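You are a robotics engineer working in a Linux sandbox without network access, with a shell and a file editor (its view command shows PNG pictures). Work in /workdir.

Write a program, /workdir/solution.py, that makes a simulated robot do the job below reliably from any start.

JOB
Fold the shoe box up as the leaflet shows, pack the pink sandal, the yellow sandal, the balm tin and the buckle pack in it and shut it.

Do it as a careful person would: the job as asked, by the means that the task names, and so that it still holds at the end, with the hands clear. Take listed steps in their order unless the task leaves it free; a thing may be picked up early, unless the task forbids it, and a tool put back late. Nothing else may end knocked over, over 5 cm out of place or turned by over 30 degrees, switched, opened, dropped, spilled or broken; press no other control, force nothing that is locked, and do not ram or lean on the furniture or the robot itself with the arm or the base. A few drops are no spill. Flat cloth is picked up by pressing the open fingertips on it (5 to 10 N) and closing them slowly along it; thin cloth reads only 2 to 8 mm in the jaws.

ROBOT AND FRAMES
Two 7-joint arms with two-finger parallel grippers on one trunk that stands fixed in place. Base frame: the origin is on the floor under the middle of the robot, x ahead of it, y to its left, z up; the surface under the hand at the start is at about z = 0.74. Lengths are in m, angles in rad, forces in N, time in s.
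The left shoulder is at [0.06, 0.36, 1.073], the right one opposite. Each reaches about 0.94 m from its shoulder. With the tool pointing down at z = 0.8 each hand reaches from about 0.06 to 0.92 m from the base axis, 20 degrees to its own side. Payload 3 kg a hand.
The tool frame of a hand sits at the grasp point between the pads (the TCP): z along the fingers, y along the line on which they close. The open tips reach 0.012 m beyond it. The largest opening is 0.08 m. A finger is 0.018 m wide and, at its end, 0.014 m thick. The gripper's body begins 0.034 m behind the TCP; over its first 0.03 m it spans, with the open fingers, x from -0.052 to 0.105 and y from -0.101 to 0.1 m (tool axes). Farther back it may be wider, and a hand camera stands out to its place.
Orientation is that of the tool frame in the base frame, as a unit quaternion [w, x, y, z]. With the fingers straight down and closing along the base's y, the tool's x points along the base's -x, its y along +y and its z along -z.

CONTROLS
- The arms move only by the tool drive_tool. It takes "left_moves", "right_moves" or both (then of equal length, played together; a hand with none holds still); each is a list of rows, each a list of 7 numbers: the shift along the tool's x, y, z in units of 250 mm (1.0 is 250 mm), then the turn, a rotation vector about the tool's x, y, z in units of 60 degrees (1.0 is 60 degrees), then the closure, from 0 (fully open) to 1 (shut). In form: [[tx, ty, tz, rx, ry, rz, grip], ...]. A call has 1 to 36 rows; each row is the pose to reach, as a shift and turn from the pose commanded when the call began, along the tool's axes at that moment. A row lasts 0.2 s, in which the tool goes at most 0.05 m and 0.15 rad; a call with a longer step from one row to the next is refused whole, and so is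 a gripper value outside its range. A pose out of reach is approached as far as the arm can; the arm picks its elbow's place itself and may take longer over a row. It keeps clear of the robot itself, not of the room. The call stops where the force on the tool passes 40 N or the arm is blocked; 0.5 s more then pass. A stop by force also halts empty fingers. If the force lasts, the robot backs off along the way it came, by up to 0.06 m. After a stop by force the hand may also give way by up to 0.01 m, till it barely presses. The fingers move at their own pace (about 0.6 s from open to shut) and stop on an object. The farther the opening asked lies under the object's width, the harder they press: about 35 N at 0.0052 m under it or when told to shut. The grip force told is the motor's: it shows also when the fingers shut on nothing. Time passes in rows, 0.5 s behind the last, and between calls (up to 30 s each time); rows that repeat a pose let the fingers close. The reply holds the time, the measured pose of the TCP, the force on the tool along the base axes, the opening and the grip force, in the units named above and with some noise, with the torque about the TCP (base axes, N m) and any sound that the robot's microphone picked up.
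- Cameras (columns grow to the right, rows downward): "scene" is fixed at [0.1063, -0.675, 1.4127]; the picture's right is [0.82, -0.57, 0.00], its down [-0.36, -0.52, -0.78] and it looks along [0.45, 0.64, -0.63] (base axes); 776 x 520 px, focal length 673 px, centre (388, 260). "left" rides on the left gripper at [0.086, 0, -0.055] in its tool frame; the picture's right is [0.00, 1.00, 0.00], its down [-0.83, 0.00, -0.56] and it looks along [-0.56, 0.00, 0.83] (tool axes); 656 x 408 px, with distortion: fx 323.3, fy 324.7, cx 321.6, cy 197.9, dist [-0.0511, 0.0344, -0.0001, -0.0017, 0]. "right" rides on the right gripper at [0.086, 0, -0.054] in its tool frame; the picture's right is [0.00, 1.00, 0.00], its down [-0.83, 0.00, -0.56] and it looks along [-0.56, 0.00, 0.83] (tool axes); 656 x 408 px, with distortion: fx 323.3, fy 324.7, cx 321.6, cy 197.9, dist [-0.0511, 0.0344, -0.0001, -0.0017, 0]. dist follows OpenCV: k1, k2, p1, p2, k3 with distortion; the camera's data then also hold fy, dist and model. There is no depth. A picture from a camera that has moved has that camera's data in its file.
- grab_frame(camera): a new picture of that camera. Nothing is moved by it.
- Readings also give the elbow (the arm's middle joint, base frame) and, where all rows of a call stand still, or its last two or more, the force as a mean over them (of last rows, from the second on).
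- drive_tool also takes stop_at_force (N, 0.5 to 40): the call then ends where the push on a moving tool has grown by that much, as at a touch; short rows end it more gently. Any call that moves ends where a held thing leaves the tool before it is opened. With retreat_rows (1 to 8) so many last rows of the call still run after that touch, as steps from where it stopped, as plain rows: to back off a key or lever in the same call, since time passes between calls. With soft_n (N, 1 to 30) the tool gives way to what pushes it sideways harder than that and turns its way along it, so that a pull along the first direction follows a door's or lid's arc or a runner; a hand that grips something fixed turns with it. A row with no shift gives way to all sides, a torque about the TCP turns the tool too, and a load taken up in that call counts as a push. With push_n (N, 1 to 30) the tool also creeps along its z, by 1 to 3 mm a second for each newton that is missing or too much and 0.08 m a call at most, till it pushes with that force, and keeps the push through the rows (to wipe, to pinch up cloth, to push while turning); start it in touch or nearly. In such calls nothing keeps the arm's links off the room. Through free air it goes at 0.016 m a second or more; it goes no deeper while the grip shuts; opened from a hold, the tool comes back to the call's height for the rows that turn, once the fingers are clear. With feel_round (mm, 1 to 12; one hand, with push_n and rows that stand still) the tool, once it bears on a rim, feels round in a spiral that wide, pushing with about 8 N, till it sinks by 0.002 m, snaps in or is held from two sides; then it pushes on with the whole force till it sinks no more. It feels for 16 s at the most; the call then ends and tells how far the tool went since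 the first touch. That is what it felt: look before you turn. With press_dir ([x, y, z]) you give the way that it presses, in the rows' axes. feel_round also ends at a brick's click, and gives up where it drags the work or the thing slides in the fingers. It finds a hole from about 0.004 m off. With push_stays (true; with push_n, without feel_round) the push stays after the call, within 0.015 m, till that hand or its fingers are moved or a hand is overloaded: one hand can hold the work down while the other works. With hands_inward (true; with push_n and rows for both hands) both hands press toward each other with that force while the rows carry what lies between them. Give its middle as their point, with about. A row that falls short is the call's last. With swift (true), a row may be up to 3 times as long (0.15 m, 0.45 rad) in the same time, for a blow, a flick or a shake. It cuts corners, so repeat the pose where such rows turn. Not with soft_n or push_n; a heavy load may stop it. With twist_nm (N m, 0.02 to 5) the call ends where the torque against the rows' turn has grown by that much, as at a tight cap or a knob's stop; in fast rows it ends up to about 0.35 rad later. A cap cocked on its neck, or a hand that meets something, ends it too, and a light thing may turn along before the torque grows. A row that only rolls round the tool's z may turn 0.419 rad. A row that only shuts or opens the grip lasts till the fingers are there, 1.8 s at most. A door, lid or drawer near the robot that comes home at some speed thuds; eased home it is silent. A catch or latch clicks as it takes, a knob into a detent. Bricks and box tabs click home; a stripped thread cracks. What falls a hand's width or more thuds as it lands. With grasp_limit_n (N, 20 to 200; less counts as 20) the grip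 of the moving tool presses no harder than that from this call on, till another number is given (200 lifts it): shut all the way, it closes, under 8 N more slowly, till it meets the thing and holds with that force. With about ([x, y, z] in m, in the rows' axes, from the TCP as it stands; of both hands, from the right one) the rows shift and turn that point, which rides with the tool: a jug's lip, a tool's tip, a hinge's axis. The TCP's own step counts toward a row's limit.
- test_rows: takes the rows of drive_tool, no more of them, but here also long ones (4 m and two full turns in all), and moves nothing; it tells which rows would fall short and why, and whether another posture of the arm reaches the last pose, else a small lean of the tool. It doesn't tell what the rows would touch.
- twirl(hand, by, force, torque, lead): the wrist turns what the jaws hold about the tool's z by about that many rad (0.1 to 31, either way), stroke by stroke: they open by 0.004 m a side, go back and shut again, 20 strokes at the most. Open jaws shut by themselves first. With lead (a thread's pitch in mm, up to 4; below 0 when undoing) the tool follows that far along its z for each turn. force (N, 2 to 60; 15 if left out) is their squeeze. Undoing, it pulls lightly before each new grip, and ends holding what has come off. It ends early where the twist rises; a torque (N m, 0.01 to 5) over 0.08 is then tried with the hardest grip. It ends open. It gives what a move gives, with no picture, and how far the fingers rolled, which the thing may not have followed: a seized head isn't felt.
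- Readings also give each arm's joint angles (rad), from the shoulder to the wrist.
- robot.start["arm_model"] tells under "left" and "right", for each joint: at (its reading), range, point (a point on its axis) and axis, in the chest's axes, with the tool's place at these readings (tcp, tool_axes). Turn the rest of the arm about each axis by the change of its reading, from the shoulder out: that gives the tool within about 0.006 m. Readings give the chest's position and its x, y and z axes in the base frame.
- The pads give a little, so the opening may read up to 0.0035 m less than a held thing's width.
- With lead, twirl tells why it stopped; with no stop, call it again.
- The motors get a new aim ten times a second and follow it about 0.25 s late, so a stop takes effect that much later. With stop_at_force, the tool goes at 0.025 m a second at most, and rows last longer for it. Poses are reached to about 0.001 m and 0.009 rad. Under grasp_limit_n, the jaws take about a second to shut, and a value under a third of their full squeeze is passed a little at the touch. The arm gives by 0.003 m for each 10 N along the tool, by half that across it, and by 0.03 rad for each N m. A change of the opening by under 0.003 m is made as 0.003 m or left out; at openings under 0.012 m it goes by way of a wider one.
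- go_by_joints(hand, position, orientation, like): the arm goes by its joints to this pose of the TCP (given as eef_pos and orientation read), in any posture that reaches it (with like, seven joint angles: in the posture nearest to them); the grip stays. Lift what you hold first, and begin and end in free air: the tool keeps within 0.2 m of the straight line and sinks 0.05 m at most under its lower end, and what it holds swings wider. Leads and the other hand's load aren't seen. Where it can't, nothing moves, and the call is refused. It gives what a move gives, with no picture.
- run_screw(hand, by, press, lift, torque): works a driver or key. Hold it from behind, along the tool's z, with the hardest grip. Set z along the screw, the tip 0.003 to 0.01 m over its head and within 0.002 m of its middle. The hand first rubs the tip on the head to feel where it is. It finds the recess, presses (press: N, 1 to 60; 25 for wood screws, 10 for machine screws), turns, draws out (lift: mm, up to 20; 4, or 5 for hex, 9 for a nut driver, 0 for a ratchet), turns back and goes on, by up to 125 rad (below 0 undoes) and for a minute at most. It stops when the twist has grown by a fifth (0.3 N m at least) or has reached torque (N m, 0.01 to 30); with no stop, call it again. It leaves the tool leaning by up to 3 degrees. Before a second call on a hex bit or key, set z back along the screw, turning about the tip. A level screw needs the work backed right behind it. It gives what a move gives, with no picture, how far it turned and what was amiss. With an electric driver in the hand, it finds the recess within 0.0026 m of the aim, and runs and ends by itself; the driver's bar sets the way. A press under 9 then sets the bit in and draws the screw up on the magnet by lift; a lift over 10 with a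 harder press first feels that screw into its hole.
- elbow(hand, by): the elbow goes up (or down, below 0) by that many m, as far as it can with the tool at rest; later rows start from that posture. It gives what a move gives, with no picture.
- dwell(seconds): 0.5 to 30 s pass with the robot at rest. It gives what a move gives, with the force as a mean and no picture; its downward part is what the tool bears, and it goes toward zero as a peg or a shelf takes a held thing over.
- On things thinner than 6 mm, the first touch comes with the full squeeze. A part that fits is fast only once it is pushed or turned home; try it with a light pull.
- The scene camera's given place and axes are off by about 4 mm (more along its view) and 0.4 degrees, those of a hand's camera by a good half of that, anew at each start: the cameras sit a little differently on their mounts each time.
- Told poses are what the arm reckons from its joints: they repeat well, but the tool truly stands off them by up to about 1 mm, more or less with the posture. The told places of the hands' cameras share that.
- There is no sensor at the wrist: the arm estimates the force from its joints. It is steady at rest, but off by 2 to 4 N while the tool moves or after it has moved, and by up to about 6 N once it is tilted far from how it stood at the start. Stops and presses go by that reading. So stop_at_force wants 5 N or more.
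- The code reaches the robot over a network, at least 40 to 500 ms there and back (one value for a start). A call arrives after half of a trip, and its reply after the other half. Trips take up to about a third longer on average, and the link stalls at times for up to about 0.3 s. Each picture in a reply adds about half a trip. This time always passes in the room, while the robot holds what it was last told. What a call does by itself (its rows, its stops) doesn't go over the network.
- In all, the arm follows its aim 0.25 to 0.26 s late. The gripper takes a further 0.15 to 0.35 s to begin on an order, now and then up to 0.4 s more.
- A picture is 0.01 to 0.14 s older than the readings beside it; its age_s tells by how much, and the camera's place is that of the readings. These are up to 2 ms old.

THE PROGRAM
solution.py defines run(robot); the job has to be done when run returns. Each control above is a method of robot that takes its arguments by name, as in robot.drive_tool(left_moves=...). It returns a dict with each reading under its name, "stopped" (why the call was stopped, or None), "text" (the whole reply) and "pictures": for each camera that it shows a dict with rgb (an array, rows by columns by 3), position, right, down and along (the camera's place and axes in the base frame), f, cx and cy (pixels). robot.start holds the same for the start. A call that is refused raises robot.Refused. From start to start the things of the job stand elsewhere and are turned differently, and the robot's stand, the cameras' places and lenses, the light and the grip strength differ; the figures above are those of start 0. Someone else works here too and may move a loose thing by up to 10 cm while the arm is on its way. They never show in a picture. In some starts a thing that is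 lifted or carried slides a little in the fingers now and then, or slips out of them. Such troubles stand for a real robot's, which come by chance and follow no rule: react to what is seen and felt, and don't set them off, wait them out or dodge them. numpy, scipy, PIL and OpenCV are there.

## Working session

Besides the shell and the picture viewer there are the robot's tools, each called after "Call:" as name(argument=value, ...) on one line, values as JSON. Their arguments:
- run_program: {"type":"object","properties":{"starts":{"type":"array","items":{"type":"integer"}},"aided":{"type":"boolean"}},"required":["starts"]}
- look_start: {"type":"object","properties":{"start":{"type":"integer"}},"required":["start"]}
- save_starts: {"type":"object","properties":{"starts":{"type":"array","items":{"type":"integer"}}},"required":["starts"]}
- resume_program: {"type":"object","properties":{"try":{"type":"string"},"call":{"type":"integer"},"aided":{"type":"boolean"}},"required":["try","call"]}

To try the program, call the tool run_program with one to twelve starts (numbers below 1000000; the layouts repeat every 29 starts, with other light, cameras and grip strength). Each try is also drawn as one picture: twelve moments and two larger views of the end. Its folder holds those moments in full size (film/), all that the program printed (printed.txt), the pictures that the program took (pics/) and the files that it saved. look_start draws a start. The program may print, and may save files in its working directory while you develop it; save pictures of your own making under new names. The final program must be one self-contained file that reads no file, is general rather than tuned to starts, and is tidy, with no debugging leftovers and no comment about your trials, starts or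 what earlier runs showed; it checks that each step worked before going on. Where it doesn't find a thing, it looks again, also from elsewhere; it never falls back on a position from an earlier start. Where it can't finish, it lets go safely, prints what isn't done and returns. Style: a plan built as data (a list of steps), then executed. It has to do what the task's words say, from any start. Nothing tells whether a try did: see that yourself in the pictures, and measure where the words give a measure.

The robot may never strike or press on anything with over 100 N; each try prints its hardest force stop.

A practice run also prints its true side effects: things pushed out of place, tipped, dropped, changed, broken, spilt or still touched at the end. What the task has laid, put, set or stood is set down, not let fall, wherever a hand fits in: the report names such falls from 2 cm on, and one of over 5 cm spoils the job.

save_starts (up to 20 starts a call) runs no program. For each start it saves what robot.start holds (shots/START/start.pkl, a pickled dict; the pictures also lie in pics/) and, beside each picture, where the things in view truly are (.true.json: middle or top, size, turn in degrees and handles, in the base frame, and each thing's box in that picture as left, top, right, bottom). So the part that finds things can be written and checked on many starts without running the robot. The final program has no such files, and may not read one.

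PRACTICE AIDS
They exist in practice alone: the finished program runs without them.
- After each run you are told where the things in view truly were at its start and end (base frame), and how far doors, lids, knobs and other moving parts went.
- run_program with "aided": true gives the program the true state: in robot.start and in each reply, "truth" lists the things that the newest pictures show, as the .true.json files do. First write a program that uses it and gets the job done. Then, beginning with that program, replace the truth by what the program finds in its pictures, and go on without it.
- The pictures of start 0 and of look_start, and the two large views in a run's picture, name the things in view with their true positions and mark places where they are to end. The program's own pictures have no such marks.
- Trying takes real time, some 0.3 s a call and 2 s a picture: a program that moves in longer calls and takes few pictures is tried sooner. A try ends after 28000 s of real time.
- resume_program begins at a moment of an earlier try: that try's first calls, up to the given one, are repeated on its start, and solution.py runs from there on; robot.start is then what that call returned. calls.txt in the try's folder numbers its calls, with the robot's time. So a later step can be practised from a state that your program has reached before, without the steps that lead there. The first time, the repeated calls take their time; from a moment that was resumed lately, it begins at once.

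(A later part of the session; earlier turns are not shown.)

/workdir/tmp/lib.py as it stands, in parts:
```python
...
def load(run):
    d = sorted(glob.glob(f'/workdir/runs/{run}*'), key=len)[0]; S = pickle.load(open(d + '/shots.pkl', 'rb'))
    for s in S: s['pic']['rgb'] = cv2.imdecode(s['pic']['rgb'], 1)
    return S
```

```bash
cd /workdir; cat src/e_arms.py src/h_lid.py src/i_pack.py
```

```text
# ---------------------------------------------------------------------------------------------------- the arms

DOWN = np.diag([-1.0, 1.0, -1.0])                           # fingers down, closing along v, camera toward the robot
ACROSS = {'left': rz(-90) @ DOWN, 'right': rz(90) @ DOWN}   # fingers down, closing along u, camera on its own side
WIDE = 80.0             # the jaws' largest opening
TIP = 12.0              # from the grasp point to the finger's end
FINGER = 14.0           # a finger's thickness
HALF_FINGER = 9.0       # half a finger's width
GENTLE_GRIP, FULL_GRIP = 20, 200     # N
WRIST = 210.0           # from the grasp point back to the wrist
WRIST_OFFSET = 88.0     # from the wrist to the forearm's end
FOLDED_ARM = 216.0      # the least distance from the shoulder to the forearm's end
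SHOULDER_HEIGHT = 333.0
ORIGIN = vec(0, 0, 0)
ELBOW_OUT = [-1.87, 0.55, 2.01, 2.25, -0.53, 1.2, 0.41]     # joint angles of either arm
ELBOW_UP = [0.0, -0.21, 0.0, 2.28, 0.0, 1.07, 0.0]


@dataclass(frozen=True)
class Pose:
    """A hand's grasp point, its turn and its opening."""
    place: np.ndarray
    turn: np.ndarray
    gap: float = WIDE

    @classmethod
    def with_point(cls, point, at, turn, gap):
        """The pose that puts a point of the hand (tool axes) at a place."""
        return cls(at - turn @ point, turn, gap)

    def shifted(self, x=0, y=0, z=0):
        return replace(self, place=self.place + (x, y, z))

    def at_height(self, z):
        return self.shifted(z=z - self.place[2])

    def opened(self, gap):
        return replace(self, gap=gap)

    def within(self, frame):
        """This pose, given in the frame (x, y, yaw), as a pose in the room."""
        return Pose(placed(frame, self.place), rz(frame[2]) @ self.turn, self.gap)

    def turn_to(self, other):
        return Rotation.from_matrix(self.turn.T @ other.turn).as_rotvec(degrees=True)

    def toward(self, other, share):
        return Pose(self.place + share * (other.place - self.place), self.turn @ turn_about(self.turn_to(other), share),
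                    self.gap + share * (other.gap - self.gap))


def uncramped(hand, pose):
    """The pose, leaned outward about the grasp point if the wrist would come closer to the shoulder than it can."""
    wrist = pose.place - WRIST * pose.turn[:, 2] - vec(*SHOULDER[hand], SHOULDER_HEIGHT)
    distance = np.hypot(*wrist[:2])
    lacking = WRIST_OFFSET + np.sqrt(max(FOLDED_ARM ** 2 - wrist[2] ** 2, 0)) - distance
    return replace(pose, turn=turn_about(np.cross(Z, wrist) / distance, np.degrees(max(lacking, 0) / WRIST)) @ pose.turn)


def closure(gap):
    return float(np.clip(1 - gap / WIDE, 0, 1))


class Arms:
    """Drives the hands along lists of poses and keeps the last readings."""

    def __init__(self, robot):
        self.robot, self.reply, self.heard = robot, robot.start, ''
        self.aim = {hand: self.measured(hand) for hand in HANDS}

    def measured(self, hand):
        w, x, y, z = self.reply[f'{hand}_orientation']
        return Pose(np.array(self.reply[f'{hand}_eef_pos']) * 1000 - TABLE_HEIGHT * Z,
                    Rotation.from_quat([x, y, z, w]).as_matrix(), self.reply[f'{hand}_finger_gap'] * 1000)

    def force(self, hand):
        return np.array(self.reply[f'{hand}_force'])

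    def call(self, control, **arguments):
        try:
            self.reply = getattr(self.robot, control)(**arguments)
        except self.robot.Refused as refusal:
            raise Trouble(f'the robot refused a move: {refusal}') from refusal
        self.heard += ''.join(line for line in self.reply['text'].splitlines() if line.startswith('heard'))

    def wait(self, seconds):
        self.call('dwell', seconds=seconds)

    def rows_of(self, paths, step):
        """Cuts the paths, which are played together, into steps that fit in a row."""
        rows, last = [], {hand: self.aim[hand] for hand in paths}
        for k in range(max(map(len, paths.values()))):
            goal = {hand: path[min(k, len(path) - 1)] for hand, path in paths.items()}
            count = 1 + int(max(max(np.linalg.norm(goal[hand].place - last[hand].place) / step,
                                    np.linalg.norm(last[hand].turn_to(goal[hand])) / 7.5) for hand in paths) - 1e-6)
            rows += [{hand: last[hand].toward(goal[hand], (i + 1) / count) for hand in paths} for i in range(count)]
            last = goal
        return rows

    def attempt(self, paths, step=40, **options):
        """Drives along the paths; returns why the arms fell short of their end, or None."""
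        rows = self.rows_of(paths, step)
        rows = self.rows_of({hand: [uncramped(hand, row[hand]) for row in rows] for hand in paths}, step)
        for first in range(0, len(rows), 36):
            batch = rows[first:first + 36]
            moves = {f'{hand}_moves': [[*map(float, self.aim[hand].turn.T @ (row[hand].place - self.aim[hand].place) / 250),
                                        *map(float, self.aim[hand].turn_to(row[hand]) / 60), closure(row[hand].gap)]
                                       for row in batch] for hand in paths}
            self.call('drive_tool', **moves, **options)
            failure = self.reply['stopped'] or ('a pose is out of reach' if 'out of reach' in self.reply['text'] else None)
            for hand in paths:
                self.aim[hand] = batch[-1][hand]
                if failure:
                    self.aim[hand] = self.measured(hand).opened(self.aim[hand].gap)
                elif 'push_n' in options:
                    self.aim[hand] = replace(self.aim[hand], place=self.measured(hand).place)
            if failure:
                return failure
        return None

    def drive(self, paths, step=40, **options):
        failure = self.attempt(paths, step, **options)
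        if failure:
            raise Trouble(failure)

    def jaws(self, hand, gap, **options):
        """Opens or shuts a hand where it stands; returns the opening reached."""
        self.call('drive_tool', **{f'{hand}_moves': [[0.0] * 6 + [closure(gap)]]}, **options)
        self.aim[hand] = self.aim[hand].opened(gap)
        return self.measured(hand).gap

    def settle(self, hands):
        """In free air a hand stands where it is told to, which shows how far a press has shifted its aim."""
        for hand in hands:
            aim, measured = self.aim[hand], self.measured(hand)
            if np.linalg.norm(aim.place - measured.place) > 1.2:
                self.aim[hand] = replace(self.aim[hand], place=measured.place)
            if np.linalg.norm(aim.turn_to(measured)) > 0.7:
                self.aim[hand] = replace(self.aim[hand], turn=measured.turn)

    def lift(self, hands, height):
        low = [hand for hand in hands if self.aim[hand].place[2] < height - 5]
        if low:
            self.attempt({hand: [self.aim[hand].at_height(height)] for hand in low})
            self.settle(low)

    def travel(self, goals, height=110):
        """Takes hands to their goals through free air, at no less than this height."""
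        self.lift(goals, height)
        paths = {}
        for hand, goal in goals.items():
            over = goal.at_height(max(goal.place[2], height))
            halfway = self.aim[hand].toward(over, 0.5)
            if np.linalg.norm(self.aim[hand].turn_to(over)) > 120:
                halfway = replace(halfway, turn=rz((wrist_yaw(hand, self.aim[hand]) + wrist_yaw(hand, over)) / 2) @ DOWN)
            paths[hand] = [halfway, over, goal]
        self.drive(paths)
        self.settle(goals)

    def elbow_aside(self, hand):
        """How far the elbow stands outward of the upright plane through the shoulder and the wrist."""
        pose, shoulder = self.measured(hand), vec(*SHOULDER[hand], 0)
        outward = np.cross(Z, pose.place - WRIST * pose.turn[:, 2] - shoulder) * np.sign(shoulder[1])
        return (np.array(self.reply[f'{hand}_elbow']) * 1000 - shoulder) @ outward / np.linalg.norm(outward)

    def raise_elbow(self, hand):
        """An upright elbow, on an upper arm that is not wound round, lets the hand work close to its own shoulder."""
        if abs(self.elbow_aside(hand)) > 130 or abs(self.reply[f'{hand}_joint angles'][2]) > 1.7:
            self.take_posture(hand, ELBOW_UP)

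    def spread_elbow(self, hand):
        """An elbow turned outward leaves room for the other arm."""
        if not 90 < self.elbow_aside(hand) < 270 or self.reply[f'{hand}_joint angles'][1] < 0:
            self.take_posture(hand, ELBOW_OUT)

    def take_posture(self, hand, joints):
        """Takes the hand up and to its own side, with the arm in the posture nearest to these joint angles."""
        home = Pose(vec(540, SHOULDER[hand][1], 340), DOWN)
        with suppress(Trouble):
            self.travel({hand: home}, 300)
        self.call('go_by_joints', hand=hand, position=((home.place + TABLE_HEIGHT * Z) / 1000).tolist(),
                  orientation=[0.0, 0.0, 1.0, 0.0], like=joints)
        self.aim[hand] = self.measured(hand).opened(self.aim[hand].gap)


WRIST_MIDDLE = {'left': -60, 'right': 60}


def wrist_yaw(hand, pose):
    """The hand's turn about the vertical from DOWN, counted the way that its wrist can turn."""
    yaw = np.degrees(np.arctan2(-pose.turn[0, 1], pose.turn[1, 1]))
    return WRIST_MIDDLE[hand] + wrap(yaw - WRIST_MIDDLE[hand])


def level_way(hand, start, goal, height):
    """The way of a hand that carries a thing at this height, without tipping it, to just over the goal."""
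    start, over = start.at_height(height), goal.at_height(height)
    turn = wrist_yaw(hand, goal) - wrist_yaw(hand, start)
    way = [replace(start.toward(over, share), turn=rz(share * turn) @ start.turn, gap=0) for share in (0, 0.5, 1)]
    return way + [way[-1].at_height(goal.place[2] + 18)]


# ---------------------------------------------------------------------------------------------------- the lid

LID = 153.0
WALL = 49.2
RAISED = {'back wall': 44, 'lid': 10}
SHUT = {'back wall': 89, 'lid': 92, 'flap': 87}
SPRUNG = {'back wall': 52, 'lid': 50, 'flap': 48}


def lid_point(wall, lid, distance=LID, outside=0):
    """A point of the lid, by its distance from the lid's crease, with the back wall and the lid at these angles."""
    slope = wall + lid
    return vec(0, -81.5 - WALL * cos(wall) - distance * cos(slope) - outside * sin(slope),
               HALF_CARD + WALL * sin(wall) + distance * sin(slope) - outside * cos(slope))


def raise_lid(job):
    """Lifts the lid by its flap, then pushes it on from behind, which creases the back wall and the lid."""
    take_hold(job, BY_FRONT_WALL)

    def on_flap(wall, lid, gap, distance=32):
        lean = np.interp(wall + lid, [0, 36, 66], [-6, -4, 18])
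        return Pose(lid_point(wall, lid) + distance * vec(0, sin(lean), cos(lean)), rx(-lean) @ DOWN, gap)

    def behind(slope):
        lid = np.interp(slope, [10, 105, 120], [0, 15, 30])
        lean = np.interp(slope, [20, 60], [42, 32])
        if slope < 90 - lean:
            at = lid_point(slope - lid, lid, LID + HALF_CARD, HALF_CARD) - 15 * vec(0, -sin(lean), cos(lean))
        else:
            at = lid_point(slope - lid, lid, LID - 15, HALF_CARD)
        return Pose.with_point(vec(-HALF_FINGER, 0, TIP), at, rx(lean) @ ACROSS['right'], 70)

    job.expect(RAISED, {'back wall': 0, 'lid': 0})
    if job.angle('back wall') < 15:
        job.travel(right=on_flap(0, 0, 70, 80))
        job.go('right', [on_flap(0, 0, gap) for gap in (70, 0, 0)])
        check(job.arms.measured('right').gap > 1, 'the flap is not in the jaws')
        job.go('right', [on_flap(wall, wall / 10, 0) for wall in range(4, 61, 4)])
        job.arms.wait(3)
        job.go('right', [on_flap(wall, 1, 0) for wall in (50, 40, 30)] + [on_flap(30, 1, 50)] * 2 + [on_flap(30, 1, 50, 90)])
        job.box.angles['back wall'] = 25
    job.travel(right=behind(20).shifted(y=-50, z=90))
    job.go('right', [behind(20).shifted(y=-20)] + [behind(slope) for slope in range(20, 116, 5)])
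    job.arms.wait(8)
    job.go('right', [behind(slope) for slope in range(105, 34, -10)] + [behind(35).shifted(y=-50, z=30)])
    job.box.angles |= RAISED
    job.let_go(BY_FRONT_WALL)
    job.look_from_lookout('left')
    check(job.angle('back wall') > 25, 'the back wall stays flat')


LID_GAP = 60.0
TUCKED = 12.0   # with less than this angle yet to go, the flap's edge is well behind the front wall


def behind_lid(slope):
    """The right hand's front finger pushing the outside of the lid, which stands at this slope."""
    wall = np.interp(slope, [50, 110], [42, 85])
    distance = np.interp(slope, [55, 90, 105], [149, 124, 109])
    return Pose.with_point(vec(0, LID_GAP / 2 + FINGER, TIP), lid_point(wall, slope - wall, distance, HALF_CARD), rx(50) @ DOWN, LID_GAP)


def astride_lid(rest, sink=0):
    """The right hand's rear finger behind the back wall, its front finger on the lid, which has this angle yet to go."""
    lean = rest + np.degrees(np.arcsin((8.7 * cos(rest) - 2 * sin(rest) + HALF_CARD - sink) / LID_GAP))
    return Pose.with_point(vec(0, -LID_GAP / 2, TIP), vec(0, -83.5, 42), rx(lean) @ DOWN, LID_GAP)


def felt_rest(job):
    """The angle that the lid has yet to go, as the finger on it tells."""
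    hand = job.arms.measured('right')
    _, v, z = seen_from(job.box.pose, hand.place + hand.turn @ vec(0, hand.gap / 2, TIP)) - lid_point(90, 0, 0)
    return np.degrees(np.arctan2(z - HALF_CARD, v))


def in_front(v, z, lean):
    """The left hand, leaning back from the box, with the edge of its fingertips at (v, z)."""
    return Pose.with_point(vec(-HALF_FINGER, 0, TIP), vec(0, v, z), rx(-lean) @ ACROSS['left'], LID_GAP)


def on_flap(rest, bend):
    """The left fingertips on the middle of the flap, bent by so much, of a lid that has this angle yet to go."""
    slant, distance = bend - rest, min(29, 1.4 * rest)
    return in_front(-81.5 + LID * cos(rest) + distance * cos(slant) + HALF_CARD * sin(slant),
                    WALL + HALF_CARD + LID * sin(rest) - distance * sin(slant) + HALF_CARD * cos(slant), min(35, 6 + rest))


def shut_lid(job):
    """The right hand folds the lid over while the left backs the box, then tucks the flap in behind the front wall."""
    for hand in HANDS:
        job.arms.raise_elbow(hand)
    job.travel(**{hand: job.lookout(hand) for hand in HANDS})
    job.look(['left'])
    job.expect(SHUT, SPRUNG, RAISED | {'flap': 48})
    slope = job.angle('back wall') + job.angle('lid')
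    if slope < 85:
        push = [behind_lid(slope) for slope in np.linspace(min(50, slope - 5), 105, 12)]
    else:
        push = [astride_lid(45).shifted(y=-y) for y in range(100, 30, -10)]
    job.travel(left=in_front(100, 80, 25), right=push[0].shifted(y=-60, z=30))
    job.go('left', [in_front(95, 35, 25), in_front(84, 35, 25)])
    job.go('right', [push[0].shifted(y=-15)] + push)
    PEEK(job, 'left', 'pushed')
    job.go('right', [astride_lid(45).shifted(y=-y) for y in (28, 0)], step=8)
    PEEK(job, 'left', 'astride')
    job.go('left', [in_front(140, 35, 25), in_front(140, 140, 35)])
    job.go('right', [astride_lid(rest) for rest in (40, 36, 32, 28)])
    for bends in ((0, 30, 60), (75, 90), (100, 110)):
        PEEK(job, 'left', f'rest {felt_rest(job):.1f}')
        job.go('left', [on_flap(felt_rest(job), bend) for bend in bends], step=8)
    for aim in range(23, 2, -5):
        PEEK(job, 'left', f'rest {felt_rest(job):.1f}')
        rests = np.maximum(felt_rest(job) - vec(2, 4.5), TUCKED - 2)
        job.go_both([on_flap(rest, 122 - rest / 2) for rest in rests], [astride_lid(aim + 2.5), astride_lid(aim)], step=6)
        if felt_rest(job) < TUCKED:
            break
    PEEK(job, 'left', f'rest {felt_rest(job):.1f}')
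    job.go('left', [in_front(80, 68, 18), in_front(140, 100, 18)], step=10)
    PEEK(job, 'left', f'rest {felt_rest(job):.1f}')
    job.go('right', [astride_lid(rest) for rest in np.linspace(aim, 0, 5)[1:]] + [astride_lid(0, sink=3)] * 2)
    job.arms.wait(3)
    PEEK(job, 'left', f'rest {felt_rest(job):.1f}')
    job.go('right', [astride_lid(0).shifted(y=-5, z=5), astride_lid(0).shifted(y=-40, z=20), astride_lid(0).shifted(y=-90, z=60)])
    job.box.angles |= SPRUNG
    job.travel(**{hand: job.lookout(hand) for hand in HANDS})
    job.look(HANDS)
    check(job.angle('back wall') + job.angle('lid') > 176, 'the lid has sprung open')


# ---------------------------------------------------------------------------------------------------- moving the things

GRIP_HEIGHT = 20.0
FINGERS = [rectangle(-11, 11, 17, 60), rectangle(-11, 11, -60, -17)]
HAND_OUTLINE = vec((32, 100), (-32, 100), (32, -100), (-32, -100), (52, 0), (-105, 22), (-105, -22), (32, 50), (32, -50))
BOX_INSIDE = rectangle(-104, 104, -79, 72)


def hand_for(pose):
    return 'left' if pose[1] > 0 else 'right'


def in_box(job, pose):
    return overlap(placed(pose, rectangle(-1, 1, -1, 1)), [placed(job.box.pose, BOX_INSIDE)])


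def grip_pose(x, y, yaw, gap):
    return Pose(vec(x, y, GRIP_HEIGHT), rz(yaw) @ DOWN, gap)


def room_for_hand(job, name, hand, x, y, yaw):
    """The least room that the hand has round it when it grips at (x, y) with this yaw; below zero if it can't."""
    if abs(wrap(yaw - WRIST_MIDDLE[hand])) > 125:
        return -100
    others = [SHAPES[other].footprint(pose) for other, pose in job.things.items() if other != name]
    crowded = any(overlap(placed((x, y, yaw), finger), others) for finger in FINGERS)
    return ROOM.read(job.table.room, placed((x, y, yaw), HAND_OUTLINE)).min().clip(max=30) - 35 * crowded


def locate(job, name):
    """Looks at a thing from close above; if it is not where it was, looks all over the table."""
    for search in (False, True, True):
        if search and job.find_things(job.survey_views(), [name]):
            continue
        pose = job.things[name]
        hand = hand_for(pose)
        job.arms.raise_elbow(hand)
        over = pose[:2] - SHOULDER[hand]
        over = SHOULDER[hand] + over * min(1, (REACH - 60) / np.linalg.norm(over))
        job.arms.travel({hand: Pose(vec(min(over[0], job.table.leaflet_x - 20), over[1], 200), DOWN)}, job.safe_height())
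        pose = spot(name, [job.view(hand)], Chart.around(pose, 190, 2))
        if pose is not None:
            job.things[name] = pose
            return hand
    raise Trouble(f'the {name} is not found')


def pick(job, name, hand):
    """Takes hold of a thing that has just been located; returns its yaw less the hand's."""
    shape, arms = SHAPES[name], job.arms
    for _ in range(4):
        x, y, yaw = job.things[name]
        spacing = {'balm tin': 15, 'buckle pack': 90}.get(name, 180)
        twist = max(range(0, 360, spacing), key=lambda twist: room_for_hand(job, name, hand, x, y, yaw - twist)
                    - 0.05 * abs(wrap(yaw - twist - WRIST_MIDDLE[hand] / 2)) - 5 * (spacing == 90 and twist % 180 > 0))
        arms.travel({hand: grip_pose(x, y, yaw - twist, WIDE).at_height(120)})
        pose = spot(name, [job.view(hand)], Chart.around((x, y), 190, 2), leniency=0.1)
        check(pose is not None, f'the {name} is no longer under the hand')
        job.things[name] = pose = vec(*pose[:2], yaw + wrap(pose[2] - yaw, 360 if spacing == 180 else 180) * (spacing > 15))
        if np.hypot(*(pose[:2] - (x, y))) < 12 and abs(pose[2] - yaw) < 15:
            break
    width = shape.size[twist % 180 == 0]
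    grip = grip_pose(*placed(pose, (0, -2 if spacing == 180 else 0)), pose[2] - twist, min(WIDE, width + 20))
    arms.drive({hand: [grip.shifted(z=50), grip.shifted(z=shape.size[2] - 4)]}, step=20)
    arms.attempt({hand: [grip]}, step=4, stop_at_force=8)
    check(arms.aim[hand].place[2] < GRIP_HEIGHT + 3, f'a finger has met something beside the {name}')
    check(width - 20 < arms.jaws(hand, 0, grasp_limit_n=GENTLE_GRIP) < width + 4, f'the {name} is not in the jaws')
    job.carried = hand, arms.aim[hand]
    return twist


def set_down(job, name, hand, goal, height):
    """Carries the thing level, at this height, to over the goal, lowers it till it stands and lets go."""
    arms = job.arms

    def carry(path, **options):
        failure = arms.attempt({hand: path}, **options)
        if 'left the tool' in (failure or '') or arms.measured(hand).gap < 12:
            job.carried = None
            raise Trouble(f'the {name} has slipped out of the jaws')
        return failure

    failure = carry(level_way(hand, arms.aim[hand], goal, height), step=25)
    check(not failure, failure)
    carry([arms.aim[hand].at_height(goal.place[2] - 1.5)], step=4, stop_at_force=7)
    check(arms.aim[hand].place[2] < goal.place[2] + 12, f'the {name} has met something on its way down')
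    job.carried = None
    arms.jaws(hand, arms.measured(hand).gap + 7)
    arms.drive({hand: [arms.aim[hand].at_height(110)]}, grasp_limit_n=FULL_GRIP)
    arms.settle([hand])


def swept_zone(job):
    """The parts of the table that the box and the hands pass over in sliding and folding."""
    outline = cv2.convexHull(np.float32(np.vstack([panel.outline for panel in PANELS.values()]) * 1.04))[:, 0]
    way = slide_path(job.box.pose, job.work_pose)
    return work_zone(job.work_pose) + [placed(pose, polygon) for pose in way for polygon in (outline, rectangle(-40, 40, -395, 255))]


def parking_place(job, name, hand, twist):
    """The nearest pose of a thing that is out of the way and leaves room for the hand."""
    shape, pose = SHAPES[name], job.things[name]
    others = [SHAPES[other].footprint(other_pose) for other, other_pose in job.things.items() if other != name]
    room = np.minimum(job.table.inland - 22, ROOM.distance(ROOM.paint(swept_zone(job) + others)) - 12)
    rim = np.vstack([np.linspace(a, b, 5) for a, b in zip(shape.footprint(ORIGIN), np.roll(shape.footprint(ORIGIN), 1, 0))])
    places = [(x, y) for x in range(260, 800, 12) for y in np.sign(SHOULDER[hand][1]) * np.arange(100, 480, 12)
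              if 260 < np.hypot(*((x, y) - SHOULDER[hand])) < REACH - 40]
    candidates = [vec(*place, yaw + twist) for place in places for yaw in (pose[2] - twist, 0, 1.5 * WRIST_MIDDLE[hand])]
    for goal in sorted(candidates, key=lambda goal: np.hypot(*(goal - pose)[:2]) + 0.3 * abs(wrap(goal[2] - pose[2]))):
        if ROOM.read(room, placed(goal, rim)).min() > 0 and room_for_hand(job, name, hand, *goal[:2], goal[2] - twist) > 10:
            return goal
    raise Trouble(f'there is no free place for the {name}')


def clear_the_way(job):
    """Sets aside each thing that lies where the blank or the hands have to go."""
    for name in SHAPES:
        if name in job.things and overlap(SHAPES[name].footprint(job.things[name]), swept_zone(job)):
            hand = locate(job, name)
            twist = pick(job, name, hand)
            goal = parking_place(job, name, hand, twist)
            set_down(job, name, hand, grip_pose(*goal[:2], goal[2] - twist, 0), GRIP_HEIGHT + 45)
            job.things[name] = goal
            locate(job, name)


def lies_in_box(job, name):
    """Looks into the box for a thing."""
    job.travel(right=job.lookout('right'))
    job.travel(left=Pose(vec(-25, 0, job.safe_height()), DOWN))
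    pose = spot(name, [job.view('left')], Chart.around(job.box.pose, 190, 2), leniency=0.2)
    return pose is not None and in_box(job, pose)


def put_in_box(job, name, u, v):
    """Puts a thing in the box at (u, v), the jaws closing along u."""
    job.look_from_lookout('left')
    hand = locate(job, name)
    check(not in_box(job, job.things[name]), f'the {name} is over the box, but not seen lying in it')
    pick(job, name, hand)
    if hand == 'right':
        job.travel(left=job.lookout('left').shifted(y=110))
    goal = Pose(vec(u, v, GRIP_HEIGHT + 2 * HALF_CARD), ACROSS[hand], 0).within(job.box.pose)
    set_down(job, name, hand, goal, job.safe_height() + 15 if hand == 'right' else 105)


def pack(job, name, u, v):
    """Packs a thing, unless an earlier attempt has left it in the box."""
    if name not in job.handled or not lies_in_box(job, name):
        job.handled.add(name)
        put_in_box(job, name, u, v)
        check(lies_in_box(job, name), f'the {name} is not seen in the box')
    PEEK(job, 'left', 'over ' + name, ())
    del job.things[name]


def part_sandals(job):
    """Opens the jaws between the sandals, which makes room for the small things; the fingertips pin the box meanwhile."""
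    job.look_from_lookout('left')
    between = Pose(vec(0, -5, TIP + 2 * HALF_CARD), ACROSS['left'], 0)
    job.travel(left=between.at_height(100))
    job.go('left', [between.shifted(z=z) for z in (25, 8, 3, 1, 0, -1, -2)], step=20)
    job.go('left', [between.shifted(z=-2).opened(gap) for gap in (*range(10, 58, 6), 58, 58, 58, 58)])
    job.go('left', [between.shifted(z=3).opened(gap) for gap in (58, 40, 40, 40)] + [between.opened(40).at_height(110)])
    PEEK(job, 'left', 'parted', ())
```

```bash
cd /workdir; for d in runs/088_* runs/087_*; do echo "== $d"; awk '/^# [0-9]+ @/{s=$2} (s==7||s==8) && (/fold_ear:1198/ || /fold_ear:1199/|| /nfe=|ffe=/)' $d/log.txt | grep -v "fold_ear:1198" | cut -c1-130; done; awk '/^# [0-9]+ @/{s=$2} (s>=5&&s<=12) && /^#/' runs/088_start26/log.txt | cut -c1-170 | head -40
```

```text
== runs/088_start0
198 368s fold_ear:1199 | l [-26.3 65.5 34.9] F[0.6 1.6 0.8] g79.9 | r [0.2 -195.2 15.9] F[-0.2 -5. 20.9] g69.5 | q[0.8 0.3 -0.2 2.
#    202 look39 d[0.2 0.2] -0.0 err [0.4 0.4] -0.2 ns=89 nfe=82
210 393s fold_ear:1199 | l [26.7 66.9 36. ] F[-1.4 1.5 -0.2] g79.9 | r [-0.2 -195.5 16. ] F[-1.8 -5.2 22.6] g69.7 | q[0.9 0.4 -0.3
#    214 look41 d[-0.3  0.4] -0.0 err [-0.1 -0.2] -0.2 ffe=81
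== runs/088_start1
155 311s fold_ear:1199 | l [-26.3 66.6 37.3] F[1.1 1.5 1.3] g79.9 | r [0.7 -194.6 15.7] F[-3.9 -6.4 20.8] g70.9 | q[-0. 0.4 0.4 2.
#    159 look27 d[0.  0.3] -0.0 err [-1.4 -0.6] 0.1 ns=90 nfe=81(82)
167 338s fold_ear:1199 | l [27.6 66.5 36. ] F[-0.9 0.8 1.8] g79.9 | r [-0. -194.7 15.8] F[-5.3 -6.2 22.7] g71.1 | q[-0.1 0.5 0.4 2
#    171 look29 d[-0.1  0.3] 0.0 err [-1.3 -0.4] 0.1 fs=88 ffe=82
== runs/088_start12
222 394s fold_ear:1199 | l [-26.2 65.6 36.1] F[0.7 -0. 0.1] g79.9 | r [-0.3 -193.8 16. ] F[-3.5 -2.3 22.6] g70.2 | q[0. 0.4 0.4 2.
#    226 look38 d[0.3 0.2] -0.0 err [-0.4  0.9] 0.4 fbe=-13(-27) ns=89 nfe=81
234 418s fold_ear:1199 | l [27. 65.8 36.3] F[-0.6 1.3 0.3] g79.9 | r [0.1 -194.6 15.9] F[-2.4 -3.3 21.4] g70.2 | q[-0. 0.5 0.4 2.4
#    238 look40 d[-0.1  0.3] 0.0 err [-0.6  0.9] 0.4 ffe=81 fbe=-13(-27)
== runs/088_start15
126 231s fold_ear:1199 | l [-25.9 65.6 35.9] F[-0.6 0.1 0.3] g80.0 | r [-0.1 -194.2 16.2] F[-3.1 -6.3 20.4] g69.8 | q[-0. 0.4 0.4 
#    130 look21 d[0.3 0.1] -0.1 err [-0.5 -1.3] -0.3 ns=89 nfe=82
138 254s fold_ear:1199 | l [28.9 65.7 36.3] F[-0.3 0.7 1.5] g80.0 | r [0.2 -194.7 16.2] F[-4.1 -6.6 20.5] g69.8 | q[-0.1 0.5 0.4 2
#    142 look23 d[ 0.1 -0.2] 0.0 err [-0.5 -1.6] -0.3 ffe=82
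== runs/088_start2
159 302s fold_ear:1199 | l [-26.6 65.9 36. ] F[0.1 0.3 -0.1] g79.8 | r [0.4 -193.7 16. ] F[-3. -5.3 20.3] g69.9 | q[0.2 0.5 0.2 2.
#    163 look29 d[ 0.1 -0. ] -0.0 err [-0.2 -1.8] 0.1 ns=90 nfe=81(82)
171 328s fold_ear:1199 | l [29.2 66.7 37. ] F[-0.1 1.4 0.4] g79.8 | r [-0.2 -194.5 16.1] F[-3.6 -5.5 21.4] g69.9 | q[0.1 0.6 0.2 2
#    175 look31 d[0.  0.1] 0.0 err [ 0.7 -1.7] 0.0 fs=85 ffe=81(82)
== runs/088_start21
171 307s fold_ear:1199 | l [-24.2 66.2 35.9] F[0.7 1.1 0.6] g80.0 | r [0.8 -196.6 16. ] F[0.9 -6.3 20.2] g69.5 | q[0.4 0.3 0.2 2.8
#    175 look34 d[ 3.6 -2.7] -0.7 err [ 0.2 -0.6] 0.5 fbe=-15(-26) ns=90 nfe=79
183 330s fold_ear:1199 | l [28.2 66.4 36.2] F[-0.6 2.3 0.4] g80.0 | r [-0.1 -194.5 15.8] F[1.9 -2.5 21.6] g69.7 | q[0.3 0.3 0.2 2.
#    187 look36 d[ 0.1 -0. ] 0.0 err [-0.4  0.3] -0.5 fs=88 ffe=79 fbe=-15(-26)
== runs/088_start26
140 261s fold_ear:1199 | l [-27.6 73.4 36.1] F[-3.8 22.1 4.6] g80.0 | r [3.6 -199. 15.8] F[-0.2 -13.9 19.6] g69.2 | q[0.4 0.4 0. 2
#    144 look24 d[-5.1 -6.3] 2.7 err [ 0.7 -1.6] -0.3 nfe=85(54)
#    147 look25 d[-0.4  0.5] -0.0 err [ 0.3 -2.1] -0.3 nfe=86(54)
152 285s fold_ear:1199 | l [27.1 66.4 37.1] F[-0.5 0.6 0.1] g80.0 | r [0.2 -195. 16. ] F[-3.9 -5.8 21.1] g69.0 | q[0.4 0.5 -0. 2.2
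#    156 look26 d[ 0.1 -0.1] -0.0 err [ 0.3 -2.2] -0.4 fs=88 ffe=83 nfe=87(54)
== runs/088_start4
150 272s fold_ear:1199 | l [-27.6 67.1 36.6] F[1.2 1. 0.2] g80.0 | r [2. -194.2 15.7] F[-3.1 -4.2 21.1] g70.0 | q[0.1 0.6 0.3 2. -
#    154 look27 d[1.2 1. ] -0.1 err [ 0.3 -1.2] 0.0 ns=89 nfe=84
162 297s fold_ear:1199 | l [28.8 66.5 36.9] F[-0.7 0.2 -0.1] g80.0 | r [1.8 -194.3 15.8] F[-2.2 -5.6 20.2] g70.0 | q[0. 0.8 0.3 1.
#    166 look29 d[1.1 0.7] -0.0 err [-0.1 -0.5] 0.0 ffe=80
== runs/088_start5
138 286s fold_ear:1199 | l [-25.6 66.4 36. ] F[0.8 1.8 0.4] g79.8 | r [-0.6 -195.2 15.7] F[-2.5 -8. 20.6] g71.4 | q[0.5 0.4 -0. 2.
#    142 look24 d[ 0.6 -0.1] -0.1 err [ 0.1 -1.5] -0.5 fbe=-13(-25) ns=89 nfe=80
150 312s fold_ear:1199 | l [27.6 66.1 36.5] F[-1. 2.6 1. ] g80.2 | r [0.4 -194.7 15.8] F[-2.5 -6.6 21.4] g71.4 | q[0.5 0.5 -0. 2.4
#    154 look26 d[0.1 0.2] 0.0 err [-0.3 -1.4] -0.5 fs=88 ffe=83 fbe=-16(-25)
== runs/088_start6
154 272s fold_ear:1199 | l [-26.1 66. 36.2] F[-0.6 0.6 0.3] g80.0 | r [-0.7 -194.1 16.3] F[-4.9 -3.3 22.5] g69.6 | q[0.3 0.4 0.1 2
#    158 look28 d[ 0.5 -0.2] -0.1 err [-0.2 -1.2] -0.0 fbe=-13(-24) ns=90 nfe=81
166 297s fold_ear:1199 | l [28.1 65.5 35.9] F[-1.4 0.4 0.6] g80.0 | r [-0.6 -194.1 16.1] F[-4. -1. 21.1] g69.6 | q[0.3 0.5 0.1 2.3
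#    170 look30 d[ 0.1 -0.2] -0.0 err [-0.3 -1. ] -0.1 ffe=82 fbe=-9(-24)
== runs/087_start15
== runs/087_start26
== runs/087_start5
# 5 @95 172s stand the far side up
#    98 look19 d[ 0. -1.] -0.2 err [-0.1 -2.2] -0.6
#    113 look20 d[-0.2  0.4] 0.1 err [ 0.7 -1.8] -0.5 fs=92 ffe=-28(-27) fbe=-28(-28)
# 6 @113 205s stand the near side up
#    116 look21 d[-0.1  0.2] -0.0 err [ 0.6 -1.5] -0.5
#    132 look22 d[2.8 0.2] -0.4 err [ 0.5 -2.3] 0.0 ns=94 nfe=-38(-37) nbe=-37(-37)
# 7 @132 242s fold the near front ear in
#    135 look23 d[-0.6 -0. ] 0.0 err [-0.1 -1.4] 0.0
#    144 look24 d[-5.1 -6.3] 2.7 err [ 0.7 -1.6] -0.3 nfe=85(54)
# 8 @144 265s fold the far front ear in
#    147 look25 d[-0.4  0.5] -0.0 err [ 0.3 -2.1] -0.3 nfe=86(54)
#    156 look26 d[ 0.1 -0.1] -0.0 err [ 0.3 -2.2] -0.4 fs=88 ffe=83 nfe=87(54)
# 9 @156 290s fold the near back ear in
#    164 look27 d[-0.6  0.9] 0.3 err [-0.2 -1.3] -0.1 nfe=87(54)
#    173 look28 d[-0.1 -0. ] 0.0 err [-0.4 -1.3] -0.1 ns=87(86) nfe=87(54) nbe=89
# 10 @173 339s fold the far back ear in
#    176 look29 d[-0.1 -0.2] 0.0 err [ 0.6 -1.6] -0.0 nfe=87(54)
#    185 look30 d[-0.  -0.1] 0.0 err [-0.5 -1.6] -0.0 fs=83(82) fbe=87 nfe=87(54)
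# 11 @185 368s stand the front wall up
#    193 look31 d[ 0.3 -0.6] -0.2 err [ 0.8 -2.3] -0.3 nfe=87(54)
#    206 look32 d[ 3.  -0.7] 0.3 err [ 0.9 -1.9] 0.0 fw=2(0) nfe=87(54)
#    211 look33 d[ 0.2 -0.1] -0.1 err [ 0.1 -2. ] -0.0 fw=40(34) wt=0(9) ns=75(75) nfe=65(65)
# 12 @211 437s roll the inner wall in till its tabs click
#    214 look34 d[-1.7 -0. ] -0.1 err [ 0.4 -2.1] -0.1 wt=0(9)
#    223 look35 d[-1.  0.] 0.2 err [ 0.4 -2.1] 0.2 wt=0(9) fs=92 ffe=88
#    230 look36 d[ 3.1 23.5] -0.4 err [ 0.5 20.5] -0.2 fw=35(13) wt=0(9) ns=86
#    268 look37 d[-0.6 24.2] 0.2 err [-0.1 44.7] -0.1 fw=41(10) wt=2(7) iw=1(-0) nfe=64(54)
# >> roll the inner wall in till its tabs click: the tabs have not clicked home
#    279 look38 d[-0.2  3.4] -0.2 err [-0.3 48.1] -0.2 fw=29(10) nfe=64(54)
#    288 look39 d[ -1.6 -48. ] 0.5 err [-0.1 -0.9] -0.7 fw=9(10) iw=7(-0) fs=91(91) ffe=84 nfe=54
#    295 look40 d[ 1.7 -1.6] -0.1 err [ 0.6 -2.4] 0.2 wt=-2(7) ns=86
#    ! 297 roll_in:1258 stopped in row 3 (left hand): the force on the tool passed its limit at 40 N (the readings are from after the stop); the commanded pose is now the
# >> roll the inner wall in till its tabs click: stopped in row 3 (left hand): the force on the tool passed its limit at 40 N (the readings are from after the stop); the 
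#    308 look41 d[0.6 0.7] -0.1 err [ 1.2 -1.7] 0.0 fw=1(8) wt=173(7) iw=171(-0)
#    317 look42 d[-1.5  0.4] 0.4 err [ 1.5 -2.4] -0.6 fw=-2(8) wt=173(7) iw=170(-0) fs=92
#    324 look43 d[2.6 0.2] -0.4 err [ 1.2 -2. ] 0.0 fw=-3(8) wt=173(7) iw=170(-0) ns=86
#    ! 326 roll_in:1258 stopped in row 3 (left hand): the force on the tool passed its limit at 40 N (the readings are from after the stop); the commanded pose is now the
# >> roll the inner wall in till its tabs click: stopped in row 3 (left hand): the force on the tool passed its limit at 40 N (the readings are from after the stop); the 
#    337 look44 d[-0.7  6.8] 0.2 err [0.5 4.8] -0.8 fw=26(9) wt=233(6) iw=92(-2) ffe=90(82) fbe=81(87) nbe=85
#    346 look45 d[-2.1 -5.8] 0.6 err [ 0.4 -2.1] -0.1 fw=12(9) wt=232(6) iw=92(-2) fs=92 ffe=83(83) fbe=89(87) nbe=93(89)
```

```bash
cd /workdir; for d in $(ls -d runs/0[6-8]*); do awk -v d=$(basename $d) '/^# [0-9]+ @/{s=$2} s==5&&/fs=/{match($0,/fs=[-0-9()]+/); a=substr($0,RSTART,RLENGTH)} s==6&&/ns=/{match($0,/ns=[-0-9()]+.*/); b=substr($0,RSTART,RLENGTH)} (s>=7&&s<=10)&&/fold_ear/{n++; if(n%7==3){ h=(s<=8)?"l":"r"; split($0,p,"|"); x=(s<=8)?p[2]:p[3]; match(x,/F\[[^]]*\]/); f=f" "substr(x,RSTART,RLENGTH)}} END{if (a!="") print d, a, b}' $d/log.txt; done | cut -c1-150; cat tmp/multi.py | head -30
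```

```text
061_start16 fs=90 ns=92 nfe=-28 nbe=-13(-28)
074_start0 fs=90 ns=95 nfe=-37 nbe=-36(-37)
074_start10 fs=88 ns=93 nfe=-32 nbe=-32(-32)
074_start13 fs=88 ns=92 nfe=-29 nbe=-30(-29)
074_start2 fs=89 ns=93 nfe=-32(-32) nbe=-31(-32)
074_start21 fs=94 ns=95 nfe=-32 nbe=-33(-34)
074_start27 fs=90 ns=93 nfe=-30 nbe=-30(-30)
074_start5 fs=90 ns=95 nfe=-37 nbe=-36(-37)
081_start0 fs=92 ns=95 nfe=-38 nbe=-38(-38)
081_start10 fs=90 ns=94 nfe=-34 nbe=-34(-34)
081_start13 fs=88 ns=93 nfe=-32 nbe=-32(-32)
081_start14 fs=91 ns=95 nfe=-39 nbe=-38(-38)
081_start15 fs=92 ns=96 nfe=-41 nbe=-41(-41)
081_start21 fs=95 ns=97 nfe=-39 nbe=-39(-40)
081_start27 fs=91 ns=93 nfe=-31 nbe=-31(-31)
081_start5 fs=93 ns=95 nfe=-38 nbe=-38(-38)
083_start0 fs=93 ns=96 nfe=-38 nbe=-38(-38)
083_start12 fs=91 ns=96 nfe=-39 nbe=-39(-39)
083_start13 fs=88 ns=92 nfe=-29 nbe=-15(-29)
083_start15 fs=92 ns=95 nfe=-39 nbe=-38(-38)
083_start21 fs=92 ns=97 nfe=-39 nbe=-41(-40)
083_start22 fs=87 ns=92 nfe=-27 nbe=-15(-26)
083_start24 fs=91 ns=95 nfe=-40 nbe=-39(-39)
083_start26 fs=90 ns=95 nfe=-39 nbe=-38(-38)
083_start3 fs=91 ns=95 nfe=-39(-38) nbe=-38(-39)
083_start5 fs=92 ns=95 nfe=-38 nbe=-37(-38)
088_start0 fs=93 ns=95 nfe=-37 nbe=-37(-37)
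088_start1 fs=93 ns=94 nfe=-34(-34) nbe=-34(-34)
088_start12 fs=92 ns=96 nfe=-39 nbe=-39(-39)
088_start15 fs=90 ns=95 nfe=-38 nbe=-38(-38)
088_start2 fs=88 ns=95 nfe=-36 nbe=-34(-35)
088_start21 fs=93 ns=97 nfe=-40 nbe=-43(-41)
088_start26 fs=92 ns=94 nfe=-38(-37) nbe=-37(-37)
088_start4 fs=88 ns=93 nfe=-32 nbe=-32(-32)
088_start5 fs=92 ns=95 nfe=-38 nbe=-38(-38)
088_start6 fs=91 ns=95 nfe=-37 nbe=-37(-37)
#!/usr/bin/env python3
# multi.py cols RUN:idx,idx ... -> tmp/a.png
import sys, glob, pickle, cv2, numpy as np
cols = int(sys.argv[1]); ims = []
for a in sys.argv[2:]:
    run, idx = a.split(':'); S = pickle.load(open(sorted(glob.glob(f'/workdir/runs/{run}*'), key=len)[0] + '/shots.pkl', 'rb'))
    for i in map(int, idx.split(',')):
        im = cv2.imdecode(S[i]['pic']['rgb'], 1)[:, :, ::-1].copy(); im = (255 * (im / 255) ** 0.75).astype(np.uint8)
        cv2.putText(im, f"{run[4:]} {i} {S[i]['cam']} @{S[i]['n']}", (5, 20), 0, 0.6, (0, 0, 255), 2); ims.append(im)
while len(ims) % cols: ims.append(np.zeros_like(ims[0]))
cv2.imwrite('/workdir/tmp/a.png', np.vstack([np.hstack(ims[i:i + cols]) for i in range(0, len(ims), cols)]))awk: fatal: cannot open file `runs/067_start13/log.txt' for reading: No such file or directory
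awk: fatal: cannot open file `runs/068_start13/log.txt' for reading: No such file or directory
awk: fatal: cannot open file `runs/069_start13/log.txt' for reading: No such file or directory
awk: fatal: cannot open file `runs/070_start13/log.txt' for reading: No such file or directory
awk: fatal: cannot open file `runs/071_start13/log.txt' for reading: No such file or directory
awk: fatal: cannot open file `runs/072_start13/log.txt' for reading: No such file or directory
awk: fatal: cannot open file `runs/073_start13/log.txt' for reading: No such file or directory
awk: fatal: cannot open file `runs/078_start13/log.txt' for reading: No such file or directory
awk: fatal: cannot open file `runs/079_start13/log.txt' for reading: No such file or directory
```

```bash
cd /workdir; python3 tmp/multi.py 2 088_start26:23,24,26,33; python3 - <<'E'
import pickle
S=pickle.load(open('/workdir/runs/088_start26/shots.pkl','rb'))
for i in (22,23,24):
    for t in S[i]['truth']:
        if 'now' in t and ('right' in t['name'] or 'front' in t['name']): print(i,{k:t[k] for k in t if k in('name','now','least','most','furthest','peak','range')}, [k for k in t][:12] if i==24 and 'front ear' in t['name'] else '')
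E
grep -i "right front ear" runs/088_start26/*.txt | head
```

```text
22 {'name': 'shoe box right lid wing', 'now': 0.0} 
22 {'name': 'shoe box right back ear', 'now': -37.1} 
22 {'name': 'shoe box front wall', 'now': 0.0} 
22 {'name': 'shoe box right front ear', 'now': -36.8} 
23 {'name': 'shoe box front wall', 'now': 0.0} 
23 {'name': 'shoe box right lid wing', 'now': 0.0} 
23 {'name': 'shoe box right back ear', 'now': -37.1} 
23 {'name': 'shoe box left front ear', 'now': -27.3} 
24 {'name': 'shoe box right lid wing', 'now': 0.1} 
24 {'name': 'shoe box right back ear', 'now': -37.0} 
24 {'name': 'shoe box front wall', 'now': -0.7} 
24 {'name': 'shoe box right front ear', 'now': 54.0} ['name', 'centre', 'handles', 'moves', 'axis', 'pivot', 'now', 'shut_open']
```

View /workdir/tmp/a.png

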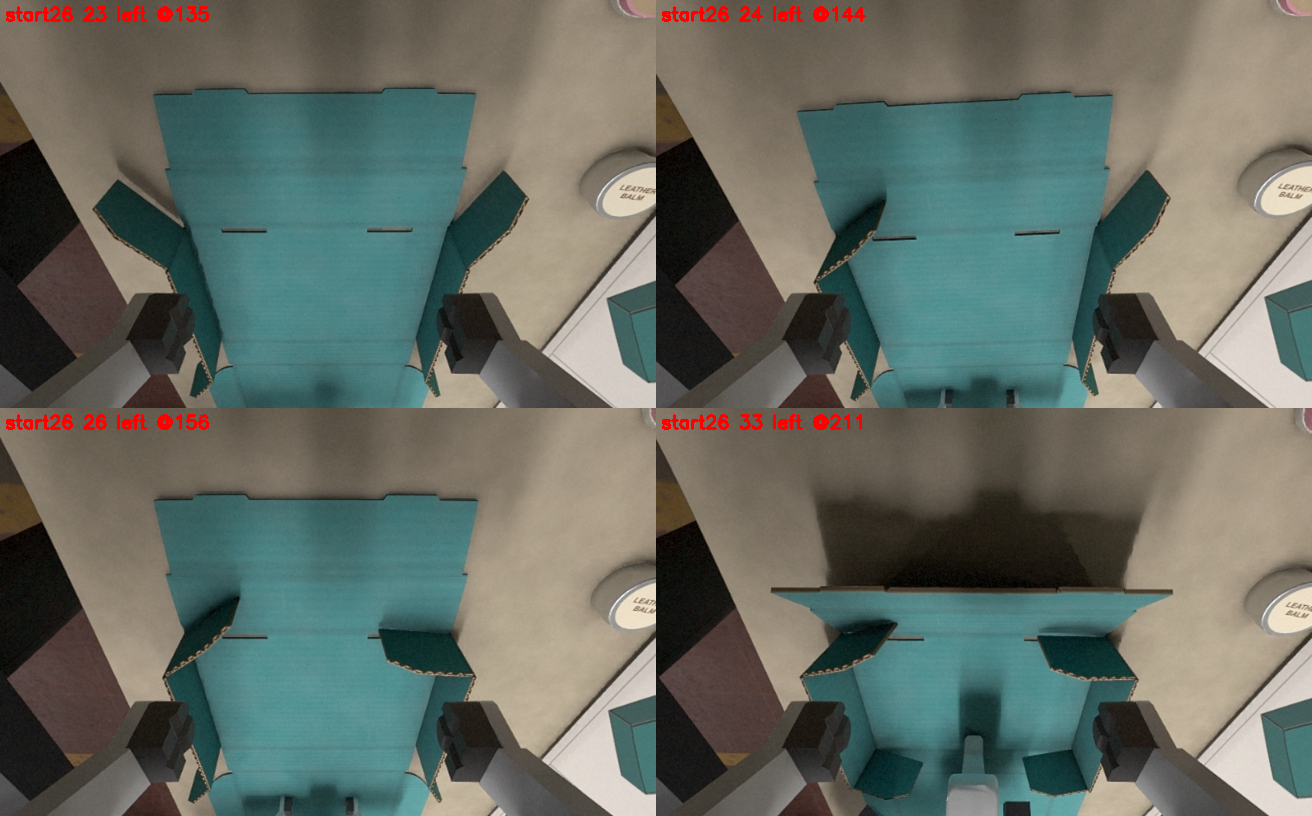

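```bash
cd /workdir; for d in runs/088_*; do echo -n "$(basename $d) "; awk '/^# [0-9]+ @/{s=$2} (s==9||s==10) && /fold_ear:1198/{split($0,p,"|"); match(p[3],/F\[[^]]*\]/); printf " %s", substr(p[3],RSTART,RLENGTH)}' $d/log.txt; echo; done; for d in runs/088_*; do echo "== $(basename $d)"; grep -E "peek.*(over yellow|parted|over buckle)" $d/notes.txt | sed -E 's/ at \[[^]]*\] F\[[^]]*\] g[0-9.]+//; s/RF\[[^]]*\]//' | cut -c1-170; awk '/part_sandals/{n++; if(n>=4&&n<=6) print}' $d/log.txt | cut -d'|' -f1,2; done
```

```text
088_start0  F[2.6 -1.3 2.2] F[-0.3 0.2 0.9]
088_start1  F[2.7 -0.3 -1.1] F[-0.2 -0.8 -1. ]
088_start12  F[1.5 2.2 0.5] F[0.6 0.8 0.6]
088_start15  F[1. -1.4 0.9] F[-2.1 -3. -0.1]
088_start2  F[0.2 -0.4 -0.4] F[-0.4 1.2 0.5]
088_start21  F[0.4 -0.8 1.7] F[-1.3 -0.2 2.9]
088_start26  F[0.5 -0.7 1.3] F[-0.4 -1.4 1.9]
088_start4  F[3.1 -1.7 -0.5] F[1.9 -0.4 0. ]
088_start5  F[0. -2.2 4.4] F[-1.7 -1.3 2.5]
088_start6  F[1.5 -1. -0.2] F[-0.1 0.9 -1.6]
== 088_start0
   515 peek79 over yellow sandal pink[47.  1.] yell[-48.  -4.]
   522 peek81 parted pink[62.   0.1] yell[-68.9  -5.2]
   564 peek91 over buckle pack pink[66.   0.2] yell[-69.9  -5.2] balm[ -0.4 -34. ] buck[-2.5 27. ]
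520 1098s part_sandals:1616 | l [1. -5.3 16.5] F[-0.1 -0.2 2.4] g57.6 
521 1100s part_sandals:1617 | l [0.6 -4.7 110.2] F[0.5 -0.9 -1.3] g39.8 
== 088_start1
   467 peek67 over yellow sandal pink[47.  -1.2] yell[-51.9  -7.9]
   474 peek69 parted pink[60. -1.] yell[-73.9  -7.3]
   513 peek79 over buckle pack pink[62.   0.1] yell[-73.9  -8.3] balm[ -2.4 -35. ] buck[ 1.5 27. ]
472 1032s part_sandals:1616 | l [0.9 -5.8 16.6] F[-0.4 1.3 5.1] g57.4 
473 1035s part_sandals:1617 | l [-0.4 -4.7 109.5] F[-0.3 1. -0.1] g40.4 
== 088_start12
   537 peek78 over yellow sandal pink[48.1  0.5] yell[-50.4  -6.4]
   544 peek80 parted pink[64.  -0.2] yell[-69.3  -7.6]
   583 peek90 over buckle pack pink[65.1  0.7] yell[-69.3  -7.6] balm[  1.8 -34.1] buck[-0.1 26. ]
542 1076s part_sandals:1616 | l [0.3 -3.9 16.4] F[0.7 0.1 3.6] g57.9 
543 1078s part_sandals:1617 | l [-0.5 -4.1 108.3] F[0.2 -1.9 0.1] g40.0 
== 088_start15
   438 peek61 over yellow sandal pink[50.   0.6] yell[-45.8  -5.4]
   452 peek64 parted pink[69.1  0.8] yell[-61.7  -6.3]
   491 peek74 over buckle pack pink[69.1  0.8] yell[-62.7  -6.4] balm[  1.4 -34. ] buck[-0.7 25. ]
443 887s part_sandals:1616 | l [0.2 -3.8 14.7] F[-1.2 -0.5 -0.2] g21.8 
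#    ! 443 part_sandals:1616 stopped in row 3 (left hand): the force on the tool passed its limit at 40 N (the readings are from after the stop); the commanded pose is now the mea
446 892s part_sandals:1612 | l [0.5 160.5 225.7] F[-0.6 -1.4 -2.1] g80.0 
== 088_start2
   473 peek69 over yellow sandal pink[46.1 -4.2] yell[-47.9  -7.8]
   480 peek71 parted pink[60.2 -4.9] yell[-70.7  -8.5]
   522 peek81 over buckle pack pink[61.1 -4.9] yell[-71.9  -8.3] balm[ -1.4 -34. ] buck[ 1.6 25. ]
478 994s part_sandals:1616 | l [1.6 -4.8 16.7] F[-1.3 0.1 4.8] g57.3 
479 996s part_sandals:1617 | l [0.7 -3.7 110.5] F[1. 0.3 -1.5] g40.5 
== 088_start21
   542 peek89 over yellow sandal pink[47.8 -5. ] yell[-47.4  -8. ]
   549 peek91 parted pink[62.9 -5.5] yell[-66.4  -9. ]
   588 peek101 over buckle pack pink[64.9 -5.2] yell[-68.5  -8.2] balm[  0.5 -33.1] buck[ 0.1 28.2]
547 1098s part_sandals:1616 | l [-0.1 -4.3 16.6] F[1.8 0.9 6.1] g57.4 
548 1100s part_sandals:1617 | l [-0.6 -3.9 109.5] F[1.1 -0.5 -1.7] g40.3 
== 088_start26
== 088_start4
   499 peek70 over yellow sandal pink[48.  1.] yell[-49.  -7.]
   506 peek72 parted pink[65. -1.] yell[-69.  -8.]
   545 peek82 over buckle pack pink[65. -1.] yell[-69.  -8.] balm[  0. -36.] buck[ 0. 27.]
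504 1017s part_sandals:1616 | l [1.1 -4.9 15.9] F[1.1 -0.3 3.1] g57.4 
505 1020s part_sandals:1617 | l [0.2 -4.3 108.9] F[-0.4 0.2 -1.2] g40.4 
== 088_start5
   448 peek64 over yellow sandal pink[44.  -5.7] yell[-51.5  -7.3]
   455 peek66 parted pink[60.1 -5.7] yell[-70.7  -6.7]
   496 peek76 over buckle pack pink[62.  -6.6] yell[-70.7  -6.4] balm[ -0.4 -34.2] buck[-0.8 27.1]
453 1016s part_sandals:1616 | l [-0.5 -4.7 16.6] F[0.3 0. 3. ] g57.8 
454 1018s part_sandals:1617 | l [-1. -4.3 109.9] F[0.5 0.9 -0.8] g39.9 
== 088_start6
   492 peek74 over yellow sandal pink[46.8 -4.6] yell[-48.4  -6.3]
   499 peek76 parted pink[64.1 -4. ] yell[-62.5  -6.4]
   552 peek90 over buckle pack pink[65.1 -4.1] yell[-65.5  -5.9] balm[ -0.9 -35.2] buck[-0.3 26.3]
497 994s part_sandals:1616 | l [0.1 -5.1 16.6] F[0.7 0.2 4. ] g57.7 
498 996s part_sandals:1617 | l [-0.5 -4.9 109.7] F[-0.8 -1.4 0.3] g39.7 
```

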